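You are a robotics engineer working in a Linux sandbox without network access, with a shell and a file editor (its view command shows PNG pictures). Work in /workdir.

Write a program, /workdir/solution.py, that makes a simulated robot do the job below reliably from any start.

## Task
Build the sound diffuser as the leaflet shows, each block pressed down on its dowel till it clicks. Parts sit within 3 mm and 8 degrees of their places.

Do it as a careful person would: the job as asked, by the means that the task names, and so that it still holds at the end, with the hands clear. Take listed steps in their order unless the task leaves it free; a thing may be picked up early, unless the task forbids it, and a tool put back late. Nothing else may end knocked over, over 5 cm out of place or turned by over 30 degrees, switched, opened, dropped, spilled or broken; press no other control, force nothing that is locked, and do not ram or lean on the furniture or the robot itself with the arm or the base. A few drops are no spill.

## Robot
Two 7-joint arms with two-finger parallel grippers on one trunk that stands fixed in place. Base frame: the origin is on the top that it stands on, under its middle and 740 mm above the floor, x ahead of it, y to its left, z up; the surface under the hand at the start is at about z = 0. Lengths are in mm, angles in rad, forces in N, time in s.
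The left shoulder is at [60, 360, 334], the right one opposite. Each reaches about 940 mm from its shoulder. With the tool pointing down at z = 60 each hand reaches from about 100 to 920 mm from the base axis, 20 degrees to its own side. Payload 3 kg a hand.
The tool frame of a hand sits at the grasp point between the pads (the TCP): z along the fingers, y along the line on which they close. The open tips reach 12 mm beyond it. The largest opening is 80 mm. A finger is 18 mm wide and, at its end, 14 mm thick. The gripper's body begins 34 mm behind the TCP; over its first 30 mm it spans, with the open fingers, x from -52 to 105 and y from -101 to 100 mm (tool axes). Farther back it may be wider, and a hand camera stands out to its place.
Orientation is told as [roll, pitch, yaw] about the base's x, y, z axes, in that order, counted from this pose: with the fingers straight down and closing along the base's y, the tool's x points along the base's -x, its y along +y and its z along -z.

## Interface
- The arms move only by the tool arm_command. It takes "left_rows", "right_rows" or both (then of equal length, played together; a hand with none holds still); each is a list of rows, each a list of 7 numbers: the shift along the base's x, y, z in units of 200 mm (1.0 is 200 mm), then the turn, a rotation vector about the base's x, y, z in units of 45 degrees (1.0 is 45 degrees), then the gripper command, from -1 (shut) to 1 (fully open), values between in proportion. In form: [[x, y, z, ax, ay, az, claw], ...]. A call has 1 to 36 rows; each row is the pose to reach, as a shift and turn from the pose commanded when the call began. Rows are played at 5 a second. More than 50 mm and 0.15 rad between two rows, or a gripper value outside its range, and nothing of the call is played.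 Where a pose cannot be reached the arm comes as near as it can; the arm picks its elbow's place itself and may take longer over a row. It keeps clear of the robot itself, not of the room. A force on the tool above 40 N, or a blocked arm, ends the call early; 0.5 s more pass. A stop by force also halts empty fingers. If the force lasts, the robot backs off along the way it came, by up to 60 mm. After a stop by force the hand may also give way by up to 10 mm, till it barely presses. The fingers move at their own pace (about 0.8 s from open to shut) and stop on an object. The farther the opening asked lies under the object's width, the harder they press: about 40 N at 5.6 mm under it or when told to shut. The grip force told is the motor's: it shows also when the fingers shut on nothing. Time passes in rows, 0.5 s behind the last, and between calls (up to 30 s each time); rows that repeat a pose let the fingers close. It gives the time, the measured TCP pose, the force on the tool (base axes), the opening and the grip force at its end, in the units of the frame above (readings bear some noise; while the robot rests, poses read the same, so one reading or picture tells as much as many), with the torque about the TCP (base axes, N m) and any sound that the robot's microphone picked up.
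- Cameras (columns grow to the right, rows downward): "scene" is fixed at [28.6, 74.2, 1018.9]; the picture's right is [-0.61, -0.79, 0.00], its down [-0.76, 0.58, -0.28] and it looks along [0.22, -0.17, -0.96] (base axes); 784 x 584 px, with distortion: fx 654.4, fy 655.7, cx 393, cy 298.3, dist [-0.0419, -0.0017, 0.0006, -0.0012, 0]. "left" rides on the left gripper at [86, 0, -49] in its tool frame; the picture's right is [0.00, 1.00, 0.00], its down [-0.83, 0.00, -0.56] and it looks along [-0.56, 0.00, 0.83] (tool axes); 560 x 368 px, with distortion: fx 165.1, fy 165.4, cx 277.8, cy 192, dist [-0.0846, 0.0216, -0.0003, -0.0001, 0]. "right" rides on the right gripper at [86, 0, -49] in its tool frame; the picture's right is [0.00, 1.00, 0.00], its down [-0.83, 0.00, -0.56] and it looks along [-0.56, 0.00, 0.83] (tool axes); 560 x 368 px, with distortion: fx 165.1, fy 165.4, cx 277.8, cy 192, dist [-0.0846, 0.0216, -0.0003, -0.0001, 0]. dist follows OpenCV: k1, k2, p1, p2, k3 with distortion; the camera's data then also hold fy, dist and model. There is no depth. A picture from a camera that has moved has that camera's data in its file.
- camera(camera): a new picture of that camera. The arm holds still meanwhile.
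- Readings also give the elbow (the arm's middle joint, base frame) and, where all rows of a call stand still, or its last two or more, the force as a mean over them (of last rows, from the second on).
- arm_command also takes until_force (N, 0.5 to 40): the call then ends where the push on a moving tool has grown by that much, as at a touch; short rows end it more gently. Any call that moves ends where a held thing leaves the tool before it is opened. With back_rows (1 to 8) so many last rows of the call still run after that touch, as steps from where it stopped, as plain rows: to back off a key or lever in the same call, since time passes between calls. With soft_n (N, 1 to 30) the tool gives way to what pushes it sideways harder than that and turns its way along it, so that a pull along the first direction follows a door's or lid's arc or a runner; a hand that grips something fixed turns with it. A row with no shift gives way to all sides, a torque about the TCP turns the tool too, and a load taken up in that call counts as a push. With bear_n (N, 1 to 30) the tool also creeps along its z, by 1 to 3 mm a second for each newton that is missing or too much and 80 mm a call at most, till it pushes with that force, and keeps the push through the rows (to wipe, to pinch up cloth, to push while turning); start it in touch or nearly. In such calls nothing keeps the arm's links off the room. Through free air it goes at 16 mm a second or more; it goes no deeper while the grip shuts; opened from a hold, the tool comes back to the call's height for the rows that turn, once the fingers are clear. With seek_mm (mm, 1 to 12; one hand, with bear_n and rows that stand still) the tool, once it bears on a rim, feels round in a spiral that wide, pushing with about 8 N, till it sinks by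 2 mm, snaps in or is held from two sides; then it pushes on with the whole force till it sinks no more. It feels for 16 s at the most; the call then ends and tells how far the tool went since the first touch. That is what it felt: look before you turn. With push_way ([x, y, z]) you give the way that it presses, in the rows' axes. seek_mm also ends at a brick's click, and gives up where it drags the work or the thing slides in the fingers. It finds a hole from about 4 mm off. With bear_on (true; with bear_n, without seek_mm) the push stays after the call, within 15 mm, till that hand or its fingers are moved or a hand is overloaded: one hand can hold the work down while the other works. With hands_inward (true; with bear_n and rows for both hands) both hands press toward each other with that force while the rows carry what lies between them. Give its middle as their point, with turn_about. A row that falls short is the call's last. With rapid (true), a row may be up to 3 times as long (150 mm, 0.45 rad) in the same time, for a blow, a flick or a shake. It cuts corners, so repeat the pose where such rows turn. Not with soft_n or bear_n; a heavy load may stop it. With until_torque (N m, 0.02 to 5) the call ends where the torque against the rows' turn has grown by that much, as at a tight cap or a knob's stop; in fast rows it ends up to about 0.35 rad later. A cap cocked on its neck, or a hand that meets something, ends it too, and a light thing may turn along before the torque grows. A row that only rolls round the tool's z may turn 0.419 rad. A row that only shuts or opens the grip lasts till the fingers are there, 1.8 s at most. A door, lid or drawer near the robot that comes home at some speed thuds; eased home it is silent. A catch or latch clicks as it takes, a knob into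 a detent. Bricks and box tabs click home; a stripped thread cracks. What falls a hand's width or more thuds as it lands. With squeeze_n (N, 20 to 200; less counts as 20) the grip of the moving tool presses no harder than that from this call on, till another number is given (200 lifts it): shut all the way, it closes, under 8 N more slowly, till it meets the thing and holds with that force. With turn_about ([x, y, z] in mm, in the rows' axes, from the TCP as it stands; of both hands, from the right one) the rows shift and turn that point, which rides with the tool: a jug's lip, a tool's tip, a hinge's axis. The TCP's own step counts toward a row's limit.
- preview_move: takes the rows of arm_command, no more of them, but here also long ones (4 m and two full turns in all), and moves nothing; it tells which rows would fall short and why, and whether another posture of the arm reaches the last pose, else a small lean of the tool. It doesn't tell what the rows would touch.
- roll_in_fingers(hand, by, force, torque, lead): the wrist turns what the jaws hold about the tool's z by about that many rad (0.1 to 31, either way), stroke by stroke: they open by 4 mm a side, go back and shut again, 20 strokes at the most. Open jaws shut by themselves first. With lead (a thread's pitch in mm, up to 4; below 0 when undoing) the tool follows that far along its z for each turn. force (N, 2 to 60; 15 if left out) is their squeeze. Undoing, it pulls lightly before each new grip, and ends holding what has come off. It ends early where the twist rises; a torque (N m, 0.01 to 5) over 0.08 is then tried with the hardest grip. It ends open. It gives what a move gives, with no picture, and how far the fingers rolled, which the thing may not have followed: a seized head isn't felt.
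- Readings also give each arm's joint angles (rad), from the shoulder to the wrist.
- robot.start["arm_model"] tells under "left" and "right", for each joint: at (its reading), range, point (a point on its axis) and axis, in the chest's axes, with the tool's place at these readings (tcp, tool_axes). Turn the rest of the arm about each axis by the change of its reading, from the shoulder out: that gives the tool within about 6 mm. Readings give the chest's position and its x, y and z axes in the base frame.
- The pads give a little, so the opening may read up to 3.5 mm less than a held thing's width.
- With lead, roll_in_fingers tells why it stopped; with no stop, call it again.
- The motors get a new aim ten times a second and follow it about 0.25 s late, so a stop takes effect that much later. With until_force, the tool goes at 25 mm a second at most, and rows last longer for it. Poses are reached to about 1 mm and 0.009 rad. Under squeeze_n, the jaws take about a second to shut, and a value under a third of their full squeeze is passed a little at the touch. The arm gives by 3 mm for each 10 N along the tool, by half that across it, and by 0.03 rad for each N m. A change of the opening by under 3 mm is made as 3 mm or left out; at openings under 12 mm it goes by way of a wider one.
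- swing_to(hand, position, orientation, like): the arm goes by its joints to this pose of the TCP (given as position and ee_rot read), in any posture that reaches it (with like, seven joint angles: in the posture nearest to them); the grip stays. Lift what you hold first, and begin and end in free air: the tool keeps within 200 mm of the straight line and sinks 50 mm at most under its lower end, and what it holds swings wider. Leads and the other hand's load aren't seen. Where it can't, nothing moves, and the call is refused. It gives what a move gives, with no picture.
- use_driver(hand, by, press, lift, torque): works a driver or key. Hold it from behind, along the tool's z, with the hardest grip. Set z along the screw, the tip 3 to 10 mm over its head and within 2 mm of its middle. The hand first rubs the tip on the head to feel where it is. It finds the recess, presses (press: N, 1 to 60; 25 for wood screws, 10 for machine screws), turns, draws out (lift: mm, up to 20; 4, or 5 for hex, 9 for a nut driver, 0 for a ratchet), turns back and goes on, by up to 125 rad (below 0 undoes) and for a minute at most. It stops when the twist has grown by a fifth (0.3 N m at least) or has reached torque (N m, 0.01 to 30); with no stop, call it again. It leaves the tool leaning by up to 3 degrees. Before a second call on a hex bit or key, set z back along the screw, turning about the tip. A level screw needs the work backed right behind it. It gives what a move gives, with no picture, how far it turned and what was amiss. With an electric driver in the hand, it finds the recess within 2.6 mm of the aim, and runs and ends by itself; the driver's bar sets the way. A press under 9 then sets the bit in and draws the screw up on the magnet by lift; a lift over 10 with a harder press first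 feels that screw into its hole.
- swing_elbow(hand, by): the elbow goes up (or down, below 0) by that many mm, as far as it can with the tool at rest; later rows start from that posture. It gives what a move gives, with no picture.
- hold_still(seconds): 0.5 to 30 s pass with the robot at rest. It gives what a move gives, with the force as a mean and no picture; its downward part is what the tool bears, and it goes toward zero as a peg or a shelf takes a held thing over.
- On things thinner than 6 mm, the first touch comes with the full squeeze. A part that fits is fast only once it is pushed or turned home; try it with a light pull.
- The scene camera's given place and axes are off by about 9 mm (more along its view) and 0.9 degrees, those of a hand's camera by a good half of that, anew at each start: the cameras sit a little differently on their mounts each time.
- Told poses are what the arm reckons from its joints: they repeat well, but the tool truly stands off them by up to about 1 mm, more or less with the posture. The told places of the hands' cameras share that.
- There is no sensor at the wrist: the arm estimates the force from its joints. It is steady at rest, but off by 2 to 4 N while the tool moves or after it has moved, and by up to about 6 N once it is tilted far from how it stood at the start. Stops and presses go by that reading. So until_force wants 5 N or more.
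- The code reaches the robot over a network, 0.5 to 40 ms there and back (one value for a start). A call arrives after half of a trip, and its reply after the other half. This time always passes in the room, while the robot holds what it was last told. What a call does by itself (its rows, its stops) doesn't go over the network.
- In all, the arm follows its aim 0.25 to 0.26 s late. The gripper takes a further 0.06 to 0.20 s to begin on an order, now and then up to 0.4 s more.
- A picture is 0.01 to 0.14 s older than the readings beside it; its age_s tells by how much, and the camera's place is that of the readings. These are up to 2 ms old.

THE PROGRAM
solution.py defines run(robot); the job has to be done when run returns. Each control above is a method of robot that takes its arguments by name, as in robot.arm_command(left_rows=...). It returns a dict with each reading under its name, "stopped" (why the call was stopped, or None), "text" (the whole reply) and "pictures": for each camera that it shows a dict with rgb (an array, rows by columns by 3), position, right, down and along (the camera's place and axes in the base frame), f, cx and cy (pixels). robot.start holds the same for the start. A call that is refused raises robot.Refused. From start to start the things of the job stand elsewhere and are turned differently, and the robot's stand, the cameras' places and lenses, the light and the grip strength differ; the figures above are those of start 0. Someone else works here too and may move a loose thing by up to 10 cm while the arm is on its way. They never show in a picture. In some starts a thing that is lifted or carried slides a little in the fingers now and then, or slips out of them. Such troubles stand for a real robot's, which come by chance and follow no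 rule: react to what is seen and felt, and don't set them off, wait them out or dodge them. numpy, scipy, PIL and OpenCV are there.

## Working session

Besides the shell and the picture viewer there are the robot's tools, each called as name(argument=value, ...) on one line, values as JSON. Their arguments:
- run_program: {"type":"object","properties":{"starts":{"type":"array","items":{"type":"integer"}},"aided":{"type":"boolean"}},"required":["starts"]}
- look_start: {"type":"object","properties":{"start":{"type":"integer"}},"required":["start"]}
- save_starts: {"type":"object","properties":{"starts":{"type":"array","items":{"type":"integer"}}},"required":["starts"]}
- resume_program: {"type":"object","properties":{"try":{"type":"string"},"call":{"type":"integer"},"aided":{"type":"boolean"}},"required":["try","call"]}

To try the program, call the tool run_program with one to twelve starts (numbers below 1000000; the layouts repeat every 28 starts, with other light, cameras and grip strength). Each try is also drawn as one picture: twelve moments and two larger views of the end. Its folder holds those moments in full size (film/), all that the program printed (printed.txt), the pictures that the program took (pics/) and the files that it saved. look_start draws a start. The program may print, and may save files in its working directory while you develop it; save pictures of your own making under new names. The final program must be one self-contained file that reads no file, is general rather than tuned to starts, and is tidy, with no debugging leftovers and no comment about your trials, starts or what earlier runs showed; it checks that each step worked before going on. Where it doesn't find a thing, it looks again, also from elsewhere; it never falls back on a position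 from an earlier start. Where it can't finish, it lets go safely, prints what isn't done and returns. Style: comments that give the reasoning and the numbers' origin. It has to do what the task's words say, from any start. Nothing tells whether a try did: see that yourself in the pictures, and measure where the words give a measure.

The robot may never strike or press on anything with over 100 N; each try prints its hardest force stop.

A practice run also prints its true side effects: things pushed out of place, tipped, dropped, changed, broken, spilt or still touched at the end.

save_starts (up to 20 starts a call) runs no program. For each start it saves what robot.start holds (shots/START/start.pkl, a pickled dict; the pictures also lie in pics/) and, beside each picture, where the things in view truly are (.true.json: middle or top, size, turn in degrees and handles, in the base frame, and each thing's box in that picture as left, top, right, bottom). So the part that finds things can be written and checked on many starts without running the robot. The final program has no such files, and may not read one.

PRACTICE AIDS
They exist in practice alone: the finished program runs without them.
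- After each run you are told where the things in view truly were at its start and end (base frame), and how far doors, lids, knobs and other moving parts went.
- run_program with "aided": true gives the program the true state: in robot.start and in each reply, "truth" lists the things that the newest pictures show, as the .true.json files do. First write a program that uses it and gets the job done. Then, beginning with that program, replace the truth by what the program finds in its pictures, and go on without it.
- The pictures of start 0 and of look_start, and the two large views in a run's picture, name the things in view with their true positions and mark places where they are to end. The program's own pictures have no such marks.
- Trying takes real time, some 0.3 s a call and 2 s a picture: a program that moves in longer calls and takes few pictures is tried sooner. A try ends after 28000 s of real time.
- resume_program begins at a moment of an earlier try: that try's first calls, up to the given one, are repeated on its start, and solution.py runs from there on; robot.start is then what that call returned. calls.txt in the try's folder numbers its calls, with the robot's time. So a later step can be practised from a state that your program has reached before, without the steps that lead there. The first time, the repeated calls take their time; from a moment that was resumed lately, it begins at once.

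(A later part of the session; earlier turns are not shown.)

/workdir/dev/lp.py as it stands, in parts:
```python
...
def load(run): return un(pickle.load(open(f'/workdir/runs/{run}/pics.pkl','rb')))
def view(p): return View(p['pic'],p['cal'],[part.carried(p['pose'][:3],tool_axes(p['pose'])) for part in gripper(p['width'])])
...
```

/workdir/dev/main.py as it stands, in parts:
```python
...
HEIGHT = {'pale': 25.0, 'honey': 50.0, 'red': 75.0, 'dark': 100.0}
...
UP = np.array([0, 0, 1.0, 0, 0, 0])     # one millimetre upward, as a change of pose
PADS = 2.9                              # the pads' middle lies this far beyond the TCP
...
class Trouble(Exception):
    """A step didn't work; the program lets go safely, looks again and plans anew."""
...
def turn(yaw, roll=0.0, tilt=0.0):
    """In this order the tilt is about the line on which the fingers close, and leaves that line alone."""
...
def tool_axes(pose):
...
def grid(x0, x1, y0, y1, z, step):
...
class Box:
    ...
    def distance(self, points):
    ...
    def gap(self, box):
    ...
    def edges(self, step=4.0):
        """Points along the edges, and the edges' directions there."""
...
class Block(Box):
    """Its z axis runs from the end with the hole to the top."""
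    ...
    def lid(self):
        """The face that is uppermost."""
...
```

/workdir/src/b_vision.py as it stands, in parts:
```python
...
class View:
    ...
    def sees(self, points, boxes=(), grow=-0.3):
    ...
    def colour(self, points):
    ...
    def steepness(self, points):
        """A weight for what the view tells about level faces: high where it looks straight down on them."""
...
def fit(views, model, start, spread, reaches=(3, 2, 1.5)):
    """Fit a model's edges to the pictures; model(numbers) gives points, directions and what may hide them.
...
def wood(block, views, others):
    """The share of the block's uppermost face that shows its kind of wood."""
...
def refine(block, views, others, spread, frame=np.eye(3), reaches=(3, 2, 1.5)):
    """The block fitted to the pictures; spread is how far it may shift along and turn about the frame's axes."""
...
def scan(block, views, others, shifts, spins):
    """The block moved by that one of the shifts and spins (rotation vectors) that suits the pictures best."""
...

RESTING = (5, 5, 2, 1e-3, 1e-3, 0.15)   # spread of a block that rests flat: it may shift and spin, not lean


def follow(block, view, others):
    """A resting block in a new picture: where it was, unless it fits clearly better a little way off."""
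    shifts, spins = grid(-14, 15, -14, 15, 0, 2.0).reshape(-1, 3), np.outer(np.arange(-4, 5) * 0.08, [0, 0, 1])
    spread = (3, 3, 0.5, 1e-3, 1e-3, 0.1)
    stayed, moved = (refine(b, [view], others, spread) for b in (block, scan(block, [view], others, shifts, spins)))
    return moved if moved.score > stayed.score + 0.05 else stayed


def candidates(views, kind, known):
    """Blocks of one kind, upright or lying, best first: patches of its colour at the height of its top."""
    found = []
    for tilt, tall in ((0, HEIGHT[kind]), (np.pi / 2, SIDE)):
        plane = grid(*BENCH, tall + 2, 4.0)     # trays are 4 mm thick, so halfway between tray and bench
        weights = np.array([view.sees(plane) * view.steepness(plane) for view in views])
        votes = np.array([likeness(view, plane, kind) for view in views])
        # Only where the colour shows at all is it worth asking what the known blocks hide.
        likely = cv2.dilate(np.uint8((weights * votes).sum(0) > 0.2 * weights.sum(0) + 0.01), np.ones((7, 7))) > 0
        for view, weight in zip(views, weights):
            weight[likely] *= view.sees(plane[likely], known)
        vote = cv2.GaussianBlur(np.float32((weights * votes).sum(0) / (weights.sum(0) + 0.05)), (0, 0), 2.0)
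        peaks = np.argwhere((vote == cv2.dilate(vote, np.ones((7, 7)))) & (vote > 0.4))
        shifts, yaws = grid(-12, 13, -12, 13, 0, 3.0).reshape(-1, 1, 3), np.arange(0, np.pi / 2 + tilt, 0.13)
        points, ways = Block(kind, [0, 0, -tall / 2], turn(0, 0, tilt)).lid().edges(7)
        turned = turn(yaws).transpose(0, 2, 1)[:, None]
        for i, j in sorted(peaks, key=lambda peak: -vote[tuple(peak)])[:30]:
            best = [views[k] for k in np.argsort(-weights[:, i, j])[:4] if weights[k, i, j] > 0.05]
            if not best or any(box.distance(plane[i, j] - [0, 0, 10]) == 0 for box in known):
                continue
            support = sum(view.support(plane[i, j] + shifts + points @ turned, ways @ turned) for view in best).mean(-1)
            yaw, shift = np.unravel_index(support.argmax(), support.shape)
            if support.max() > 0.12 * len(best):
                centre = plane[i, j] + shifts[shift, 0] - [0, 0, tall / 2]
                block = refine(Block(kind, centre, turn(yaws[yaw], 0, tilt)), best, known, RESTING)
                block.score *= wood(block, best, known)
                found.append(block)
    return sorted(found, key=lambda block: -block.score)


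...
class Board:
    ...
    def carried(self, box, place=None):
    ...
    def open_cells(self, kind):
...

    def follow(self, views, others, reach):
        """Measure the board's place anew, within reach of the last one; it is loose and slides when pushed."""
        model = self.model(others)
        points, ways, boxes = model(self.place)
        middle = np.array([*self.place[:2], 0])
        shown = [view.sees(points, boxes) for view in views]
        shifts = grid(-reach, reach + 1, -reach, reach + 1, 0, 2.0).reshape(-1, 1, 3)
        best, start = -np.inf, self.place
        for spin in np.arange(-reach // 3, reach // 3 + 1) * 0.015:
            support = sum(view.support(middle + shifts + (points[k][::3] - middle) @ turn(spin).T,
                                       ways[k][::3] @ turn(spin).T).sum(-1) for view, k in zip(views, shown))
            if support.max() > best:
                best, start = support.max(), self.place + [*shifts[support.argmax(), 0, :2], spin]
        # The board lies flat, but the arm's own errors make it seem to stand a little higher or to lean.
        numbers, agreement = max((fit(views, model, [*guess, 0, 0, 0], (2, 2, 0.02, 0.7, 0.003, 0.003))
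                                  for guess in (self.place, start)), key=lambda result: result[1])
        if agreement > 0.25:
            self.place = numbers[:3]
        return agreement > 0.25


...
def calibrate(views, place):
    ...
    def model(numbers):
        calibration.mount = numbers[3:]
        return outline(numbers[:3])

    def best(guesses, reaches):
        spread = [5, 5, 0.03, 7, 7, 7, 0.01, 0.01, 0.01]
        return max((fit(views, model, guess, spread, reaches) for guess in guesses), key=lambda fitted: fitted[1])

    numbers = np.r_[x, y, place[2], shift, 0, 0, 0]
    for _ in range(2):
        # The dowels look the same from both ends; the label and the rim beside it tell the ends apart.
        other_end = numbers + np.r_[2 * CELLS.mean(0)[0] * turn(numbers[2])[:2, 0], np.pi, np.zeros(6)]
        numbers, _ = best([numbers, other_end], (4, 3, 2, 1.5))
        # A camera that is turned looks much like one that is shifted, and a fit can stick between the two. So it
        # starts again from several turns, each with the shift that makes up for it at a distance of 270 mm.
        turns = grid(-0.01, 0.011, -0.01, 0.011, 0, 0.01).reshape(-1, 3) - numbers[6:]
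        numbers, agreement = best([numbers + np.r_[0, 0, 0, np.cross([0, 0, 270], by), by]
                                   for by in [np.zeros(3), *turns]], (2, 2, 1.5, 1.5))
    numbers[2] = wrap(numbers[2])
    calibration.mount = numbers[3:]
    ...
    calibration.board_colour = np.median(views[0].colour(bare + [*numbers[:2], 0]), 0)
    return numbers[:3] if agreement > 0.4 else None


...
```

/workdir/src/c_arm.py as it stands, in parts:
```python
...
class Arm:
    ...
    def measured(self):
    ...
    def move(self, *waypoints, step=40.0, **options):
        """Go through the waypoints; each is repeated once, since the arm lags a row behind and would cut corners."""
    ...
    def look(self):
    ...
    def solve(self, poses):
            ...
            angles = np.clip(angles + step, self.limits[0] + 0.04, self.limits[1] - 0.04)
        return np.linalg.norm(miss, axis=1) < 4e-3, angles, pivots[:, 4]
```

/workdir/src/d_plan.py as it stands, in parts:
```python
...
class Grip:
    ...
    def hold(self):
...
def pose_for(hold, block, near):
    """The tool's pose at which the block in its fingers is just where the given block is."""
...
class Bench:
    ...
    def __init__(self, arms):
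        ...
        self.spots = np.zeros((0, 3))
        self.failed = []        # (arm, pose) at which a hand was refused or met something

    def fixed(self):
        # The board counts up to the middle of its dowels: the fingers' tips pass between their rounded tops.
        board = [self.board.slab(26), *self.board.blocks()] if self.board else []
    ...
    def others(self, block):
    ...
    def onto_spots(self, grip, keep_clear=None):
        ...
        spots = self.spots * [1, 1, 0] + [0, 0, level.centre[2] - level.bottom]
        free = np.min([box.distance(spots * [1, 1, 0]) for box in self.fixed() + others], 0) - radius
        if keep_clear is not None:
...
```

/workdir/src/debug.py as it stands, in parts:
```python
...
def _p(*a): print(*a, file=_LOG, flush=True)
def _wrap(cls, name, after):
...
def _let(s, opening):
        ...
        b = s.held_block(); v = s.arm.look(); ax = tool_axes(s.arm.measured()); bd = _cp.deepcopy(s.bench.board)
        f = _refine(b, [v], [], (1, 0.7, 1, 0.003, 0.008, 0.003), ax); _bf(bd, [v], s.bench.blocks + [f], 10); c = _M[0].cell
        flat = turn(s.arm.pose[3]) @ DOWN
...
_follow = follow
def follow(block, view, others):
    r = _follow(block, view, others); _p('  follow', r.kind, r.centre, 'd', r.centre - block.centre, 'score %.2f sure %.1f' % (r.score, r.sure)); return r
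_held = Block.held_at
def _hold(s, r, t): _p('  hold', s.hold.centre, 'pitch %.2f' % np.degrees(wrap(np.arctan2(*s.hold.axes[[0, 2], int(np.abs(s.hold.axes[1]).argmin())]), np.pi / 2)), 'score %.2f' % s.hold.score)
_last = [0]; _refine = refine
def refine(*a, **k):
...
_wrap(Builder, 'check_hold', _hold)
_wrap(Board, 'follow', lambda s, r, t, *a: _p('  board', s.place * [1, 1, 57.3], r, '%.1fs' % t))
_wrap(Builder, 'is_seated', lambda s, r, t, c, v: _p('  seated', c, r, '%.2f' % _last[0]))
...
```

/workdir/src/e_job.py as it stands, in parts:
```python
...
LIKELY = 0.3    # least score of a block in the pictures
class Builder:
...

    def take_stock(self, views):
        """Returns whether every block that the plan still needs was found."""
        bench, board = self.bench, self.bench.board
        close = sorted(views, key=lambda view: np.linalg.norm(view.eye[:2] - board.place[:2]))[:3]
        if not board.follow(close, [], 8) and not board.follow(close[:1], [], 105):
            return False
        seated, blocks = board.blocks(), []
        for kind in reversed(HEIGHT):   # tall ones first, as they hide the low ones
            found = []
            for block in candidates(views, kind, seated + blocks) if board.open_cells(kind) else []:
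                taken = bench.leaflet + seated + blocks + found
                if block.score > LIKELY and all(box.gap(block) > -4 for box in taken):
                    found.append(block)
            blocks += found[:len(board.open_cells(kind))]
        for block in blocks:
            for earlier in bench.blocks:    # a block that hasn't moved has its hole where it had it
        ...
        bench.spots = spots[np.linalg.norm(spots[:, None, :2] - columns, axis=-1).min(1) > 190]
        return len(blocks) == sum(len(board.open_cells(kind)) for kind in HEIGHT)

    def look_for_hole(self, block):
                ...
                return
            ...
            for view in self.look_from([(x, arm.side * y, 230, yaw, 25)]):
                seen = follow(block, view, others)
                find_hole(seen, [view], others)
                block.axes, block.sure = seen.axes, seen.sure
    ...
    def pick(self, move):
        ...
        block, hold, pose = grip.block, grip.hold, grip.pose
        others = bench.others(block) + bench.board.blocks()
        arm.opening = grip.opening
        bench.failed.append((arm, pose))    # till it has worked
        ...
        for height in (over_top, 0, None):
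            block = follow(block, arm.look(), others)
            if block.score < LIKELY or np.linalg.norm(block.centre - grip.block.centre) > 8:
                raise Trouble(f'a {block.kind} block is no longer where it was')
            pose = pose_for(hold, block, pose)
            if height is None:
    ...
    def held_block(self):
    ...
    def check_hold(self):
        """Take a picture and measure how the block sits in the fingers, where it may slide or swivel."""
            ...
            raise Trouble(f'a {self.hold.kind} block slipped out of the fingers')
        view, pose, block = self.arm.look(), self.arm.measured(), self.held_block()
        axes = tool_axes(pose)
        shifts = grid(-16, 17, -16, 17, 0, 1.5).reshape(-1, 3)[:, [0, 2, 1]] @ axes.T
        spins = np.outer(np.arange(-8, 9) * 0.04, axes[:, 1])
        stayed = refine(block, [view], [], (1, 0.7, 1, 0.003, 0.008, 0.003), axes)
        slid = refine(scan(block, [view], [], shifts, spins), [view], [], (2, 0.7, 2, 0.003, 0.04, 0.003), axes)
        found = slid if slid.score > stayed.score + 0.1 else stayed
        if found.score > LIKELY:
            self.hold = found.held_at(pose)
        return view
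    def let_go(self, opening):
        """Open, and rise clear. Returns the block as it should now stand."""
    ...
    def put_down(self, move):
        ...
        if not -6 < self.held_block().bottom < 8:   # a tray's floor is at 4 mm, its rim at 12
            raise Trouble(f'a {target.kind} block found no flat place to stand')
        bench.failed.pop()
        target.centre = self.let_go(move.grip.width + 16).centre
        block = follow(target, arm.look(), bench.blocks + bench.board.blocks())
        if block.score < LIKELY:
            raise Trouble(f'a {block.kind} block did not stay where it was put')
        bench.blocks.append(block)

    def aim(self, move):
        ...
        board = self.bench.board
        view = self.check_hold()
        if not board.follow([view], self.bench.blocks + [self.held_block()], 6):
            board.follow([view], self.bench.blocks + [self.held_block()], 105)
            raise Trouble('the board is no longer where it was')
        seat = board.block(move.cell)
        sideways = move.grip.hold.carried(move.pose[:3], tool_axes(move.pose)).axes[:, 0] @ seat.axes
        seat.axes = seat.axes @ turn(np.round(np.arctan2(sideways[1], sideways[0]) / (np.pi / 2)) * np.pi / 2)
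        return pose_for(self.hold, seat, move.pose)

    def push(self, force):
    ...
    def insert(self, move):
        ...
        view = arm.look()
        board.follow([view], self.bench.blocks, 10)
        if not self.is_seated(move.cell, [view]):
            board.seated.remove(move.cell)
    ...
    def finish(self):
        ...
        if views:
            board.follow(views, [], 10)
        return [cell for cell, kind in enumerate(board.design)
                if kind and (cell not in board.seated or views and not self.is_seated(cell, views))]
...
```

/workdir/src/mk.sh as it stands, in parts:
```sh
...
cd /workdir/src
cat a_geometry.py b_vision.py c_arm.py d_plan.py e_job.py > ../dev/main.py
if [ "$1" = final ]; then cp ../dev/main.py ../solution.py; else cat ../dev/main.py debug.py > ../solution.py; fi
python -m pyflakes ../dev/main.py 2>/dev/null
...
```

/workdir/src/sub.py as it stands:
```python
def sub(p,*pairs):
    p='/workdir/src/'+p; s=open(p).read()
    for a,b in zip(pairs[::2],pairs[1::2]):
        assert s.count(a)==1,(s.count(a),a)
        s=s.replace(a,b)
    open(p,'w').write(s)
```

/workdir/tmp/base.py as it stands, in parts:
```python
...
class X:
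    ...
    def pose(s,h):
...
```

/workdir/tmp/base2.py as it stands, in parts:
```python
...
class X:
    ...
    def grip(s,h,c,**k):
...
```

```bash
cd /workdir/src; python - <<'E'
from sub import sub
sub('b_vision.py',
'''def follow(block, view, others):
    """A resting block in a new picture: where it was, unless it fits clearly better a little way off."""
    shifts, spins = grid(-14, 15, -14, 15, 0, 2.0).reshape(-1, 3), np.outer(np.arange(-4, 5) * 0.08, [0, 0, 1])
    spread = (3, 3, 0.5, 1e-3, 1e-3, 0.1)
    stayed, moved = (refine(b, [view], others, spread) for b in (block, scan(block, [view], others, shifts, spins)))
    return moved if moved.score > stayed.score + 0.05 else stayed
''',
'''def showing(block, views, others):
    """Up to four views that show enough of the block's uppermost face, those from straight above first."""
    outline = block.lid().edges()[0]
    views = [view for view in views if view.sees(outline, others).mean() > 0.35]
    return sorted(views, key=lambda view: -view.steepness(block.centre))[:4]


def follow(block, view, others):
    """A resting block in a new picture: where it was, unless it fits clearly better nearby; None if it is gone."""
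    if not showing(block, [view], others):
        return block
    shifts, spins = grid(-14, 15, -14, 15, 0, 2.0).reshape(-1, 3), np.outer(np.arange(-4, 5) * 0.08, [0, 0, 1])
    spread = (3, 3, 1.5, 1e-3, 1e-3, 0.1)
    stayed, moved = (refine(b, [view], others, spread) for b in (block, scan(block, [view], others, shifts, spins)))
    found = moved if moved.score > max(stayed.score + 0.1, 0.45) else stayed
    # In the hand's shadow the edges may be faint; then the colour has to tell.
    return found if found.score > 0.35 or found.score > 0.2 and wood(found, [view], others) > 0.5 else None


def follow_held(block, view, pose):
    """A held block in a new picture: as it was, unless it fits clearly better slid down or swivelled on the pads."""
    axes = tool_axes(pose)
    closing, pads = axes[:, 1], pose[:3] + PADS * axes[:, 2]
    shifts = grid(-4.5, 5, -15, 5, 0, 1.5).reshape(-1, 3) @ [np.cross(closing, UP[:3]), UP[:3], closing]
    slides = []
    for spin in Rotation.from_rotvec(np.outer(np.arange(-3, 4) * 0.1, closing)).as_matrix():
        swivelled = block.carried(pads - spin @ pads, spin)
        guess = scan(swivelled, [view], [], shifts, np.outer([-0.033, 0, 0.033], closing))
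        slides.append(refine(guess, [view], [], (2, 0.7, 2, 0.003, 0.04, 0.003), axes))
    stayed = refine(block, [view], [], (1.5, 0.7, 1.5, 0.003, 0.015, 0.003), axes)
    slid = max(slides, key=lambda slide: slide.score)
    return slid if slid.score > stayed.score + 0.08 else stayed
''',
'''    def follow(self, views, others, reach):
        """Measure the board's place anew, within reach of the last one; it is loose and slides when pushed."""
        model = self.model(others)
        points, ways, boxes = model(self.place)
        middle = np.array([*self.place[:2], 0])
        shown = [view.sees(points, boxes) for view in views]
        shifts = grid(-reach, reach + 1, -reach, reach + 1, 0, 2.0).reshape(-1, 1, 3)
        best, start = -np.inf, self.place
        for spin in np.arange(-reach // 3, reach // 3 + 1) * 0.015:
            support = sum(view.support(middle + shifts + (points[k][::3] - middle) @ turn(spin).T,
                                       ways[k][::3] @ turn(spin).T).sum(-1) for view, k in zip(views, shown))
            if support.max() > best:
                best, start = support.max(), self.place + [*shifts[support.argmax(), 0, :2], spin]
        # The board lies flat, but the arm's own errors make it seem to stand a little higher or to lean.
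        numbers, agreement = max((fit(views, model, [*guess, 0, 0, 0], (2, 2, 0.02, 0.7, 0.003, 0.003))
                                  for guess in (self.place, start)), key=lambda result: result[1])
        if agreement > 0.25:
            self.place = numbers[:3]
        return agreement > 0.25
''',
'''    def search(self, views, model, reach, count):
        """The board's place and its agreement, fitted from the best few guesses within reach of the last place."""
        points, ways, boxes = model(self.place)
        middle, shown = np.array([*self.place[:2], 0]), [np.flatnonzero(view.sees(points, boxes)) for view in views]
        shown = [k[::1 + len(k) * len(views) // 150] for k in shown]
        shifts = grid(-reach, reach + 1, -reach, reach + 1, 0, 2.5).reshape(-1, 3)
        spins = np.arange(-(reach // 5), reach // 5 + 1) * 0.025
        support = np.array([sum(view.support(middle + shifts[:, None] + (points[k] - middle) @ axes.T,
                                             ways[k] @ axes.T).sum(-1) for view, k in zip(views, shown))
                            for axes in turn(spins)])
        guesses, left = [self.place], support.max(0)
        for _ in range(count):
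            best = left.argmax()
            guesses.append(self.place + [*shifts[best, :2], spins[support[:, best].argmax()]])
            left[np.linalg.norm(shifts - shifts[best], axis=1) < 6] = -np.inf
        # The board lies flat, but the arm's own errors make it seem to stand a little higher or to lean.
        fits = [fit(views, model, [*guess, 0, 0, 0], (2, 2, 0.02, 0.7, 0.003, 0.003)) for guess in guesses]
        numbers, agreement = max(fits, key=lambda fitted: fitted[1])
        return numbers[:3], agreement

    def follow(self, views, others):
        """Measure the board's place anew: it is loose and slides when pushed. Returns whether it was seen."""
        model = self.model(others)
        place, agreement = self.search(views, model, 15, 2)
        if agreement < 0.5:     # a grid that is off by whole cells agrees nearly so well; it may have been moved
            far, far_agreement = self.search(views, model, 105, 12)
            if far_agreement > max(agreement + 0.08, 0.42):
                place, agreement = far, far_agreement
        if agreement > 0.3:
            self.place = place
        return agreement > 0.3
''',
'''    numbers = np.r_[x, y, place[2], shift, 0, 0, 0]
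    for _ in range(2):
''','''    numbers = np.r_[x, y, place[2], shift, 0, 0, 0]
    for _ in range(3):
''',
'''if agreement > 0.4 else None''','''if agreement > 0.33 else None''')
sub('c_arm.py','''        return np.linalg.norm(miss, axis=1) < 4e-3, angles, pivots[:, 4]''',
'''        # With the elbow nearly straight, the model's 6 mm of error decide whether a pose is in reach.
        return (np.linalg.norm(miss, axis=1) < 4e-3) & (angles[:, 3] > 0.45), angles, pivots[:, 4]''')
sub('d_plan.py','''        self.failed = []        # (arm, pose) at which a hand was refused or met something
''','''        self.failed = []        # (arm, pose) at which a hand was refused or met something
        self.uneven = []        # boxes where a block that was being put down found no flat place
        self.missed = []        # places where a listed block wasn't found from close by
''',
'''for box in self.fixed() + others], 0) - radius''','''for box in self.fixed() + self.uneven + others], 0) - radius''')
sub('e_job.py',
'''        if not board.follow(close, [], 8) and not board.follow(close[:1], [], 105):
            return False
        seated, blocks = board.blocks(), []
        for kind in reversed(HEIGHT):   # tall ones first, as they hide the low ones
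            found = []
            for block in candidates(views, kind, seated + blocks) if board.open_cells(kind) else []:
                taken = bench.leaflet + seated + blocks + found
                if block.score > LIKELY and all(box.gap(block) > -4 for box in taken):
                    found.append(block)
            blocks += found[:len(board.open_cells(kind))]
''','''        if not board.follow(close, []):
            return False
        seated, blocks = board.blocks(), []
        for kind in reversed(HEIGHT):   # tall ones first, as they hide the low ones
            found = []
            for block in self.sightings(views, kind, seated + blocks) if board.open_cells(kind) else []:
                if all(box.gap(block) > -4 for box in bench.leaflet + seated + blocks + found):
                    found.append(block)
            blocks += found[:len(board.open_cells(kind))]
''',
'''    def take_stock(self, views):
        """Returns whether every block that the plan still needs was found."""
''','''    def sightings(self, views, kind, known):
        """What may be blocks of this kind, likeliest first; one that still is where it was listed counts for more."""
        found = candidates(views, kind, known)
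        for block in found:
            block.score -= 0.15 * sum(np.linalg.norm(block.centre - place) < 15 for place in self.bench.missed)
        for block in [block for block in self.bench.blocks if block.kind == kind]:
            best = showing(block, views, known)
            if best:
                block = confirmed(block, best, known)
                block.score += 0.2 * (block.score > LIKELY)
            found.append(block)
        return sorted((block for block in found if block.score > LIKELY), key=lambda block: -block.score)

    def take_stock(self, views):
        """Returns whether every block that the plan still needs was found beyond doubt."""
''',
'''        return len(blocks) == sum(len(board.open_cells(kind)) for kind in HEIGHT)
''','''        return sum(block.score > 0.45 for block in blocks) == sum(len(board.open_cells(kind)) for kind in HEIGHT)

    def find_again(self, block, listed, view):
        """A loose block in a new picture; it is struck off the list if it is gone."""
        found = follow(block, view, self.bench.others(listed) + self.bench.board.blocks())
        if found is None:
            self.bench.missed.append(listed.centre)
            self.bench.blocks = self.bench.others(listed)
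        if found is None or np.linalg.norm(found.centre - listed.centre) > 8:
            raise Trouble(f'a {block.kind} block is no longer where it was')
        return found
''',
'''                seen = follow(block, view, others)
''','''                seen = self.find_again(block, block, view)
''',
'''        others = bench.others(block) + bench.board.blocks()
        arm.opening = grip.opening''','''        arm.opening = grip.opening''',
'''            block = follow(block, arm.look(), others)
            if block.score < LIKELY or np.linalg.norm(block.centre - grip.block.centre) > 8:
                raise Trouble(f'a {block.kind} block is no longer where it was')
''','''            block = self.find_again(block, grip.block, arm.look())
''',
'''        view, pose, block = self.arm.look(), self.arm.measured(), self.held_block()
        axes = tool_axes(pose)
        shifts = grid(-16, 17, -16, 17, 0, 1.5).reshape(-1, 3)[:, [0, 2, 1]] @ axes.T
        spins = np.outer(np.arange(-8, 9) * 0.04, axes[:, 1])
        stayed = refine(block, [view], [], (1, 0.7, 1, 0.003, 0.008, 0.003), axes)
        slid = refine(scan(block, [view], [], shifts, spins), [view], [], (2, 0.7, 2, 0.003, 0.04, 0.003), axes)
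        found = slid if slid.score > stayed.score + 0.1 else stayed
        if found.score > LIKELY:
''','''        view, pose = self.arm.look(), self.arm.measured()
        found = follow_held(self.held_block(), view, pose)
        if found.score > LIKELY:
''',
'''            raise Trouble(f'a {target.kind} block found no flat place to stand')
        bench.failed.pop()
        target.centre = self.let_go(move.grip.width + 16).centre
        block = follow(target, arm.look(), bench.blocks + bench.board.blocks())
        if block.score < LIKELY:
            raise Trouble(f'a {block.kind} block did not stay where it was put')
        bench.blocks.append(block)
''','''            bench.uneven.append(target)
            raise Trouble(f'a {target.kind} block found no flat place to stand')
        bench.failed.pop()
        target.centre = self.let_go(move.grip.width + 16).centre
        bench.blocks.append(target)
        bench.blocks[-1] = self.find_again(target, target, arm.look())
''',
'''        view = self.check_hold()
        if not board.follow([view], self.bench.blocks + [self.held_block()], 6):
            board.follow([view], self.bench.blocks + [self.held_block()], 105)
            raise Trouble('the board is no longer where it was')
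        seat = board.block(move.cell)
''','''        view, before = self.check_hold(), board.block(move.cell)
        # The pads must bear on the block's sides with more than half their 18 mm, or the push would twist it out.
        pads = (PADS * UP[:3] - self.hold.centre) @ self.hold.axes
        if pads[2] > self.hold.half[2] - 1 or np.abs(pads[:2]).max() > 12.5:
            raise Trouble(f'a {self.hold.kind} block has slid too far in the fingers to be pressed')
        seen, seat = board.follow([view], self.bench.blocks + [self.held_block()]), board.block(move.cell)
        if not seen or np.linalg.norm(seat.centre - before.centre) > 18:
            raise Trouble('the board is no longer where it was')
''',
'''        return pose_for(self.hold, seat, move.pose)
''','''        # Blur makes the block look slimmer, and so half a pixel farther from the camera than it is.
        seat.centre += 0.7 * turn(move.pose[3])[:, 0]
        return pose_for(self.hold, seat, move.pose)
''',
'''        board.follow([view], self.bench.blocks, 10)
''','''        board.follow([view], self.bench.blocks)
''',
'''            board.follow(views, [], 10)
''','''            board.follow(views, [])
''')
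sub('b_vision.py','''                block = refine(Block(kind, centre, turn(yaws[yaw], 0, tilt)), best, known, RESTING)
                block.score *= wood(block, best, known)
                found.append(block)
''','''                found.append(confirmed(Block(kind, centre, turn(yaws[yaw], 0, tilt)), best, known))
''',
'''RESTING = (5, 5, 2, 1e-3, 1e-3, 0.15)   # spread of a block that rests flat: it may shift and spin, not lean
''','''def confirmed(block, views, others):
    """A resting block, which may shift and spin but not lean, fitted and scored by both its edges and its colour."""
    block = refine(block, views, others, (5, 5, 2, 1e-3, 1e-3, 0.15))
    block.score *= wood(block, views, others)
    return block
''')
sub('debug.py','''_bf(bd, [v], s.bench.blocks + [f], 10)''','''_bf(bd, [v], s.bench.blocks + [f])''',
'''    r = _follow(block, view, others); _p('  follow', r.kind, r.centre, 'd', r.centre - block.centre, 'score %.2f sure %.1f' % (r.score, r.sure)); return r''',
'''    r = _follow(block, view, others)
    if r is None: _p('  follow GONE', block.kind, block.centre)
    else: _p('  follow', r.kind, r.centre, 'd', r.centre - block.centre, 'score %.2f sure %.1f' % (r.score, r.sure), 'hidden' * (r is block))
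    return r''',
'''_wrap(Board, 'follow',''','''_wrap(Board, 'search', lambda s, r, t, v, m, reach, n: _p('  search', reach, r[0] * [1, 1, 57.3], '%.2f %.1fs' % (r[1], t)))
_wrap(Board, 'follow',''')
E
./mk.sh; cat ../dev/o1.py; grep -n "BIAS" ../runs/018_start2/trace.txt | head -20
```

```text
import sys,time,pickle,os
os.environ['OMP_NUM_THREADS']=os.environ['OPENBLAS_NUM_THREADS']='1'
from main import *; from data import *
cv2.setNumThreads(1)
np.set_printoptions(precision=1,suppress=True,linewidth=170)
class Fake:
    class Refused(Exception): pass
    start=pickle.load(open('/workdir/shots/0/start.pkl','rb'))
def mkview(l,arm):
    arm.reply=l['read']; pose=arm.measured()
    return View(l['pic'],arm.calibration,[p.carried(pose[:3],tool_axes(pose)) for p in gripper(80)])
def setup(s):
    B=Builder(Fake); L=log(s); views=[]; t=[time.time()]
    for k,arm in enumerate(B.arms):
        own=[mkview(L[8*k+i],arm) for i in range(1,8)]
        count,place=max((find_dowels(v) for v in own[1:4]),key=lambda f:f[0])
        place=calibrate(own[1:],place); views+=own
        arm.reply=L[8*(1-k)+3]['read']; arm.hub=arm.chain(arm.read('joint angles')[None])[3][0,1]
    t.append(time.time())
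    B.bench.board=Board(place); lf=read_leaflet(views); t.append(time.time())
    ok=B.suits_dowels(lf[0],views); B.bench.board.design,B.bench.leaflet=lf[0],[lf[1]]
    full=B.take_stock(views); extra=''
    if not full: 
        views+=[mkview(L[8*k],a) for k,a in enumerate(B.arms)]; full=B.take_stock(views); extra='EXTRA'
    t.append(time.time())
    d=''.join((k or '-')[0] for k in lf[0]); T=full_truth(s); err=[]
    for k,c,y,tl in T:
        e=min([np.linalg.norm(b.centre-c) for b in B.bench.blocks if b.kind==k] or [99]); err.append(e)
    bl=B.bench.blocks
    print(s,d=='hdprhr-hdpprd-rdhphd',ok,full,extra,len(bl),'err %.1f'%max(err),'minscore',*['%.2f'%min([b.score for b in bl if b.kind==k] or [0]) for k in HEIGHT],'sure',np.array([b.sure*(1 if b.axes[2,2]>-.5 else -1) for b in bl if abs(b.axes[2,2])<.5]),'%.1f'%min(b.sure*b.axes[2,2] for b in bl if abs(b.axes[2,2])>.5),len(B.bench.spots),np.diff(t),flush=True)
    return B,views
if __name__=='__main__':
  os.makedirs('../data/bench',exist_ok=True)
  for s in map(int,sys.argv[1:]):
    B,views=setup(s); pickle.dump((B.bench.board,B.bench.leaflet,B.bench.blocks,B.bench.spots,[a.hub for a in B.arms]),open(f'../data/bench/{s}.pkl','wb'))
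    v=views[1]; im=cv2.resize(v.rgb,None,fx=2,fy=2)[...,::-1].clip(0,255).astype(np.uint8).copy()
    for b in B.bench.blocks+B.bench.leaflet+[B.bench.board.slab()]:
        p=b.edges(3)[0]
        for u in v.project(p[v.sees(p,[b])])*2+.5: cv2.circle(im,tuple(u.astype(int).tolist()),0,(0,255,0))
    for u in v.project(B.bench.spots)*2: cv2.circle(im,tuple(u.astype(int).tolist()),2,(255,0,255),-1)
    cv2.imwrite(f'../data/bench/{s}.png',im[50:600,100:1020])
64:  BIAS left pale tilt 0.00 kin [-1.78  0.28 -0.48] pic [-1.68  0.34 -0.53] 0.79
130:  BIAS right pale tilt -0.37 kin [  0.68  -0.25 -11.02] pic [  0.68  -0.26 -11.03] 0.49
205:  BIAS left pale tilt -0.00 kin [-1.04  0.42  0.54] pic [-1.05  0.34  0.08] 0.73
263:  BIAS right pale tilt 0.00 kin [-0.17 -0.65 -0.4 ] pic [-0.3  -0.76 -0.52] 0.50
295:  BIAS right honey tilt 0.00 kin [-0.78 -0.66 -0.26] pic [-0.83 -0.63 -0.31] 0.58
357:  BIAS right honey tilt -0.00 kin [-0.85  0.08 -0.43] pic [-0.79  0.02 -0.13] 0.81
390:  BIAS right honey tilt -0.05 kin [ 0.42 -0.06 -0.1 ] pic [ 0.33  0.49 -0.32] 0.73
446:  BIAS right honey tilt 0.25 kin [-0.62  0.16  0.43] pic [-0.54 -0.08  0.12] 0.72
504:  BIAS left honey tilt -0.26 kin [-0.56 -0.26 -0.71] pic [-0.43 -0.21 -1.03] 0.62
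537:  BIAS left red tilt -0.00 kin [-1.08 -0.05 -0.42] pic [-0.99 -0.2   0.03] 0.59
569:  BIAS left red tilt -0.01 kin [ 0.03  0.02 -0.19] pic [ 0.23  0.08 -0.32] 0.68
601:  BIAS left red tilt -0.00 kin [-0.97  0.62 -0.17] pic [-0.88  0.13 -0.28] 0.61
633:  BIAS left red tilt 0.00 kin [-0.88 -0.32 -0.38] pic [-0.69 -0.2  -0.28] 0.61
666:  BIAS left dark tilt -0.00 kin [-0.97 -0.2  -0.39] pic [-0.6  -0.08 -0.01] 0.47
699:  BIAS left dark tilt -0.00 kin [-1.09 -0.06 -0.27] pic [-0.78  0.24 -0.02] 0.33
732:  BIAS left dark tilt 0.26 kin [-0.92  0.05 -0.02] pic [-0.65  0.14  0.33] 0.63
765:  BIAS left dark tilt 0.26 kin [-0.54 -0.43  0.33] pic [-0.77 -0.38  0.48] 0.75
798:  BIAS left dark tilt -0.00 kin [-1.11 -0.15  1.34] pic [-1.33 -0.03  0.41] 0.33
```

```bash
cd /workdir/dev; sed -i "s/; arm.hub=arm.chain(arm.read('joint angles')\[None\])\[3\]\[0,1\]//; s/,\[a.hub for a in B.arms\])/,None)/" o1.py; (timeout 560 python o1.py 0 1 2 3 4 5 6 7 > ../tmp/o1a.txt 2>&1 &  timeout 560 python o1.py 8 9 10 11 12 13 14 15 > ../tmp/o1b.txt 2>&1; wait); cat ../tmp/o1a.txt ../tmp/o1b.txt
```

```text
0 True True True  18 err 1.3 minscore 0.68 0.71 0.67 0.64 sure [0.8] 1.6 319 [13.3  7.5 16.9]
1 True True True  18 err 4.1 minscore 0.60 0.65 0.57 0.53 sure [1.5] 1.7 260 [12.5  8.7 29.5]
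2 True True True EXTRA 18 err 2.2 minscore 0.78 0.86 0.83 0.75 sure [] 4.2 297 [12.5  6.8 36.4]
3 True True True  18 err 2.2 minscore 0.61 0.71 0.65 0.57 sure [0.4] 1.5 299 [14.8  9.3 17.7]
4 True True True  18 err 1.4 minscore 0.67 0.71 0.62 0.56 sure [0.7] 1.5 270 [12.7  6.8 17.2]
5 True True True  18 err 2.1 minscore 0.59 0.58 0.56 0.49 sure [0.] 1.5 295 [12.   7.2 16.5]
6 True True True  18 err 4.3 minscore 0.57 0.69 0.59 0.60 sure [] 1.5 319 [11.3  6.4 29.6]
7 True True True  18 err 3.0 minscore 0.69 0.71 0.67 0.63 sure [] 1.6 422 [12.8  7.6 30.7]
8 True True True  18 err 2.1 minscore 0.68 0.74 0.65 0.61 sure [0.5] 1.5 340 [13.5  6.7 15.9]
9 True True True  18 err 1.6 minscore 0.65 0.70 0.63 0.58 sure [0.9] 1.4 254 [12.4  7.3 16.8]
10 True True True  18 err 1.5 minscore 0.71 0.73 0.67 0.59 sure [2.8] 1.3 338 [12.6  7.8 17. ]
11 True True True  18 err 1.5 minscore 0.60 0.64 0.64 0.55 sure [0.] 1.7 313 [12.8  6.4 16.4]
12 True True True  18 err 1.7 minscore 0.64 0.71 0.63 0.56 sure [1.6] 1.3 253 [14.9 10.7 17.7]
13 True True True  18 err 4.1 minscore 0.50 0.66 0.56 0.50 sure [0.2] 2.0 387 [12.6  7.8 28.6]
14 True True True  18 err 1.8 minscore 0.61 0.67 0.61 0.53 sure [0.1] 1.5 300 [11.6  7.3 16.9]
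15 True True True  18 err 1.6 minscore 0.71 0.70 0.66 0.63 sure [0.5] 1.4 289 [12.6  7.5 17. ]
```

```bash
cd /workdir/dev; cat > f1.py <<'E'
from lp import *
# follow() on pick pictures against the truth
def tr(p,b):
    T=[t for t in p['truth'] or [] if 'block' in t['name']]
    return min(T,key=lambda t:np.linalg.norm(np.array(t['centre'])-b.centre)) if T else None
for r in sys.argv[1:]:
    P=load(r); errs=[]
    for i,p in enumerate(P):
        if p['by']!='pick': continue
        if P[i-1]['by']!='pick':
            nxt=[q for q in P[i:i+3] if q['by']=='pick'][-1]
            listed=min(p['blocks'],key=lambda b:b.distance((nxt['pose'][:3]*[1,1,0]+[0,0,b.centre[2]]))); cur=listed
        if cur is None: continue
        oth=[b for b in p['blocks'] if np.linalg.norm(b.centre-listed.centre)>1]+p['board'].blocks()
        v=view(p); f=follow(cur,v,oth); t=tr(p,cur)
        vis=v.sees(cur.lid().edges()[0],oth).mean()
        if f is None or f is cur or f.score<.4 or np.linalg.norm(f.centre-t['centre'])>2: print(r,i,cur.kind,'vis %.2f'%vis,'GONE' if f is None else 'hidden' if f is cur else '%.2f'%f.score,(f or cur).centre-t['centre'])
        if f is not None: errs.append(f.centre-t['centre'])
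        cur=f
    print(r,len(errs),np.abs(errs).mean(0),np.abs(errs).max(0))
E
python f1.py 018_start2 018_start17 018_start5
```

```text
018_start2 14 pale vis 1.00 0.70 [-1.18  1.08 -2.05]
018_start2 32 pale vis 1.00 0.84 [ 1.23  1.04 -1.85]
018_start2 33 pale vis 1.00 0.67 [ 1.7   0.77 -1.53]
018_start2 34 pale vis 1.00 0.74 [ 2.09  0.77 -1.02]
018_start2 42 pale vis 1.00 0.64 [-0.19  0.29 -2.7 ]
018_start2 50 red vis 1.00 0.81 [-1.4  -0.33 -1.53]
018_start2 51 red vis 0.64 0.95 [-1.7  -0.67 -0.94]
018_start2 68 honey vis 1.00 0.85 [-1.27  0.87 -1.52]
018_start2 89 honey vis 1.00 0.79 [ 0.14  1.43 -2.47]
018_start2 91 honey vis 1.00 0.48 [-0.41  1.94 -0.77]
018_start2 103 red vis 1.00 0.73 [-0.96  0.72 -2.04]
018_start2 136 red vis 1.00 0.83 [-1.01  0.64 -1.63]
018_start2 143 dark vis 1.00 0.83 [ 51.99 121.87   8.11]
018_start2 144 dark vis 1.00 0.78 [ 51.74 121.53   8.24]
018_start2 145 dark vis 1.00 0.80 [ 51.85 121.47   9.17]
018_start2 157 dark vis 1.00 0.75 [ -1.38 -76.02  -1.37]
018_start2 158 dark vis 1.00 0.73 [ -1.29 -76.22  -1.16]
018_start2 159 dark vis 1.00 0.73 [ -1.16 -76.06  -0.39]
018_start2 171 dark vis 1.00 0.81 [  49.14 -243.4     7.32]
018_start2 172 dark vis 1.00 0.84 [  49.19 -243.64    7.81]
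018_start2 173 dark vis 1.00 0.84 [  49.46 -243.67    8.53]
018_start2 69 [ 5.12 19.68  1.44] [ 51.99 243.67   9.17]
018_start17 14 pale vis 1.00 0.68 [-1.31 -0.1  -1.67]
018_start17 15 pale vis 1.00 0.65 [-2.    0.02 -0.18]
018_start17 23 pale vis 1.00 0.66 [ 1.93  0.69 -0.18]
018_start17 46 pale vis 1.00 GONE [129.04 -63.99 -21.08]
018_start17 58 red vis 1.00 0.76 [-2.21 -0.36 -1.39]
018_start17 59 red vis 1.00 0.83 [-1.88 -0.09 -0.69]
018_start17 88 honey vis 1.00 0.61 [-2.    0.06 -0.14]
018_start17 89 honey vis 1.00 0.62 [-2.15 -0.08 -0.03]
018_start17 102 honey vis 1.00 0.85 [ 2.    0.33 -0.04]
018_start17 115 red vis 1.00 0.75 [-1.91 -0.09 -2.03]
018_start17 116 red vis 1.00 0.64 [-1.81  0.18 -0.82]
018_start17 117 red vis 1.00 0.64 [-2.31  0.1  -0.28]
018_start17 120 honey vis 1.00 0.75 [ 2.01  0.27 -1.41]
018_start17 121 honey vis 1.00 0.65 [ 2.34  0.12 -1.79]
018_start17 122 honey vis 0.75 0.64 [ 2.21  0.52 -1.45]
018_start17 133 red vis 1.00 0.83 [-0.32  2.   -1.06]
018_start17 134 red vis 1.00 0.72 [-0.49  2.16 -0.86]
018_start17 139 red vis 1.00 0.68 [-1.3   0.8  -1.57]
018_start17 140 red vis 1.00 0.62 [-2.12 -0.54 -1.27]
018_start17 141 red vis 1.00 0.70 [-2.28 -0.51 -1.09]
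018_start17 146 red vis 1.00 0.90 [ 0.31  1.47 -1.67]
018_start17 147 red vis 1.00 0.85 [ 0.62  1.85 -1.07]
018_start17 160 dark vis 1.00 0.77 [ -0.41 -76.57  -0.57]
018_start17 161 dark vis 1.00 0.76 [ -0.22 -76.42   0.09]
018_start17 162 dark vis 1.00 0.77 [ -0.07 -76.35   0.71]
018_start17 167 dark vis 1.00 0.78 [-0.73 -1.92 -0.78]
018_start17 169 dark vis 1.00 0.73 [-0.42 -1.92  0.45]
018_start17 174 dark vis 1.00 0.77 [30.57 88.03  8.55]
018_start17 175 dark vis 1.00 0.70 [30.38 87.88  8.75]
018_start17 176 dark vis 1.00 0.71 [30.12 87.96  9.37]
018_start17 182 dark vis 1.00 0.71 [-0.73 -2.02 -0.07]
018_start17 183 dark vis 1.00 0.72 [-0.71 -1.95  0.6 ]
018_start17 188 dark vis 1.00 0.72 [  26.52 -277.98    8.41]
018_start17 189 dark vis 1.00 0.67 [  27.26 -277.49    9.45]
018_start17 190 dark vis 1.00 0.56 [  27.07 -277.31    9.54]
018_start17 74 [ 3.27 18.61  1.31] [ 30.57 277.98   9.54]
018_start5 15 pale vis 1.00 0.70 [-1.75 -1.29 -1.08]
018_start5 16 pale vis 1.00 0.74 [-1.46 -0.97 -1.15]
018_start5 21 pale vis 1.00 0.88 [ 0.2  -1.48 -1.64]
018_start5 40 red vis 1.00 0.71 [-1.63 -1.82 -1.69]
018_start5 41 red vis 1.00 0.82 [-1.46 -1.43 -0.64]
018_start5 42 red vis 1.00 0.70 [-1.49 -1.6   0.41]
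018_start5 47 pale vis 1.00 0.62 [-1.3  -0.13 -2.87]
018_start5 49 pale vis 1.00 0.55 [-1.82 -1.12 -0.11]
018_start5 69 pale vis 1.00 0.67 [-1.99 -1.44  0.2 ]
018_start5 82 honey vis 0.83 0.71 [-2.04 -1.31 -0.71]
018_start5 111 honey vis 1.00 0.81 [-1.19 -1.47 -1.5 ]
018_start5 112 honey vis 1.00 0.75 [-2.02 -1.37 -1.69]
018_start5 113 honey vis 1.00 0.82 [-2.38 -1.47 -1.3 ]
018_start5 118 red vis 1.00 0.83 [ -6.65 -12.72  -1.03]
018_start5 119 red vis 1.00 GONE [-32.65 -55.72  -1.03]
018_start5 137 honey vis 1.00 0.88 [-0.6  -1.8  -1.14]
018_start5 138 honey vis 1.00 0.81 [-0.38 -2.62 -0.41]
018_start5 139 honey vis 1.00 0.81 [-0.23 -2.44  0.25]
018_start5 159 red vis 1.00 0.82 [ 2.1  -0.09  0.25]
018_start5 160 red vis 1.00 0.86 [ 1.95 -0.08  0.43]
018_start5 172 dark vis 1.00 0.75 [  0.34 -76.26  -0.77]
018_start5 173 dark vis 1.00 0.82 [  0.53 -76.15  -0.33]
018_start5 174 dark vis 1.00 0.84 [  0.37 -76.51  -0.  ]
018_start5 186 dark vis 1.00 0.81 [ 44.1  101.7    8.35]
018_start5 187 dark vis 1.00 0.83 [ 44.17 101.72   8.53]
018_start5 188 dark vis 1.00 0.78 [ 43.83 101.37   8.36]
018_start5 194 dark vis 1.00 0.84 [-0.61  0.82 -1.83]
018_start5 202 dark vis 1.00 0.71 [  39.25 -261.08    6.75]
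018_start5 203 dark vis 1.00 0.70 [  38.25 -261.36    7.05]
018_start5 204 dark vis 1.00 0.60 [  38.8  -261.12    7.4 ]
018_start5 76 [ 4.26 18.39  1.22] [ 44.17 261.36   8.53]
```

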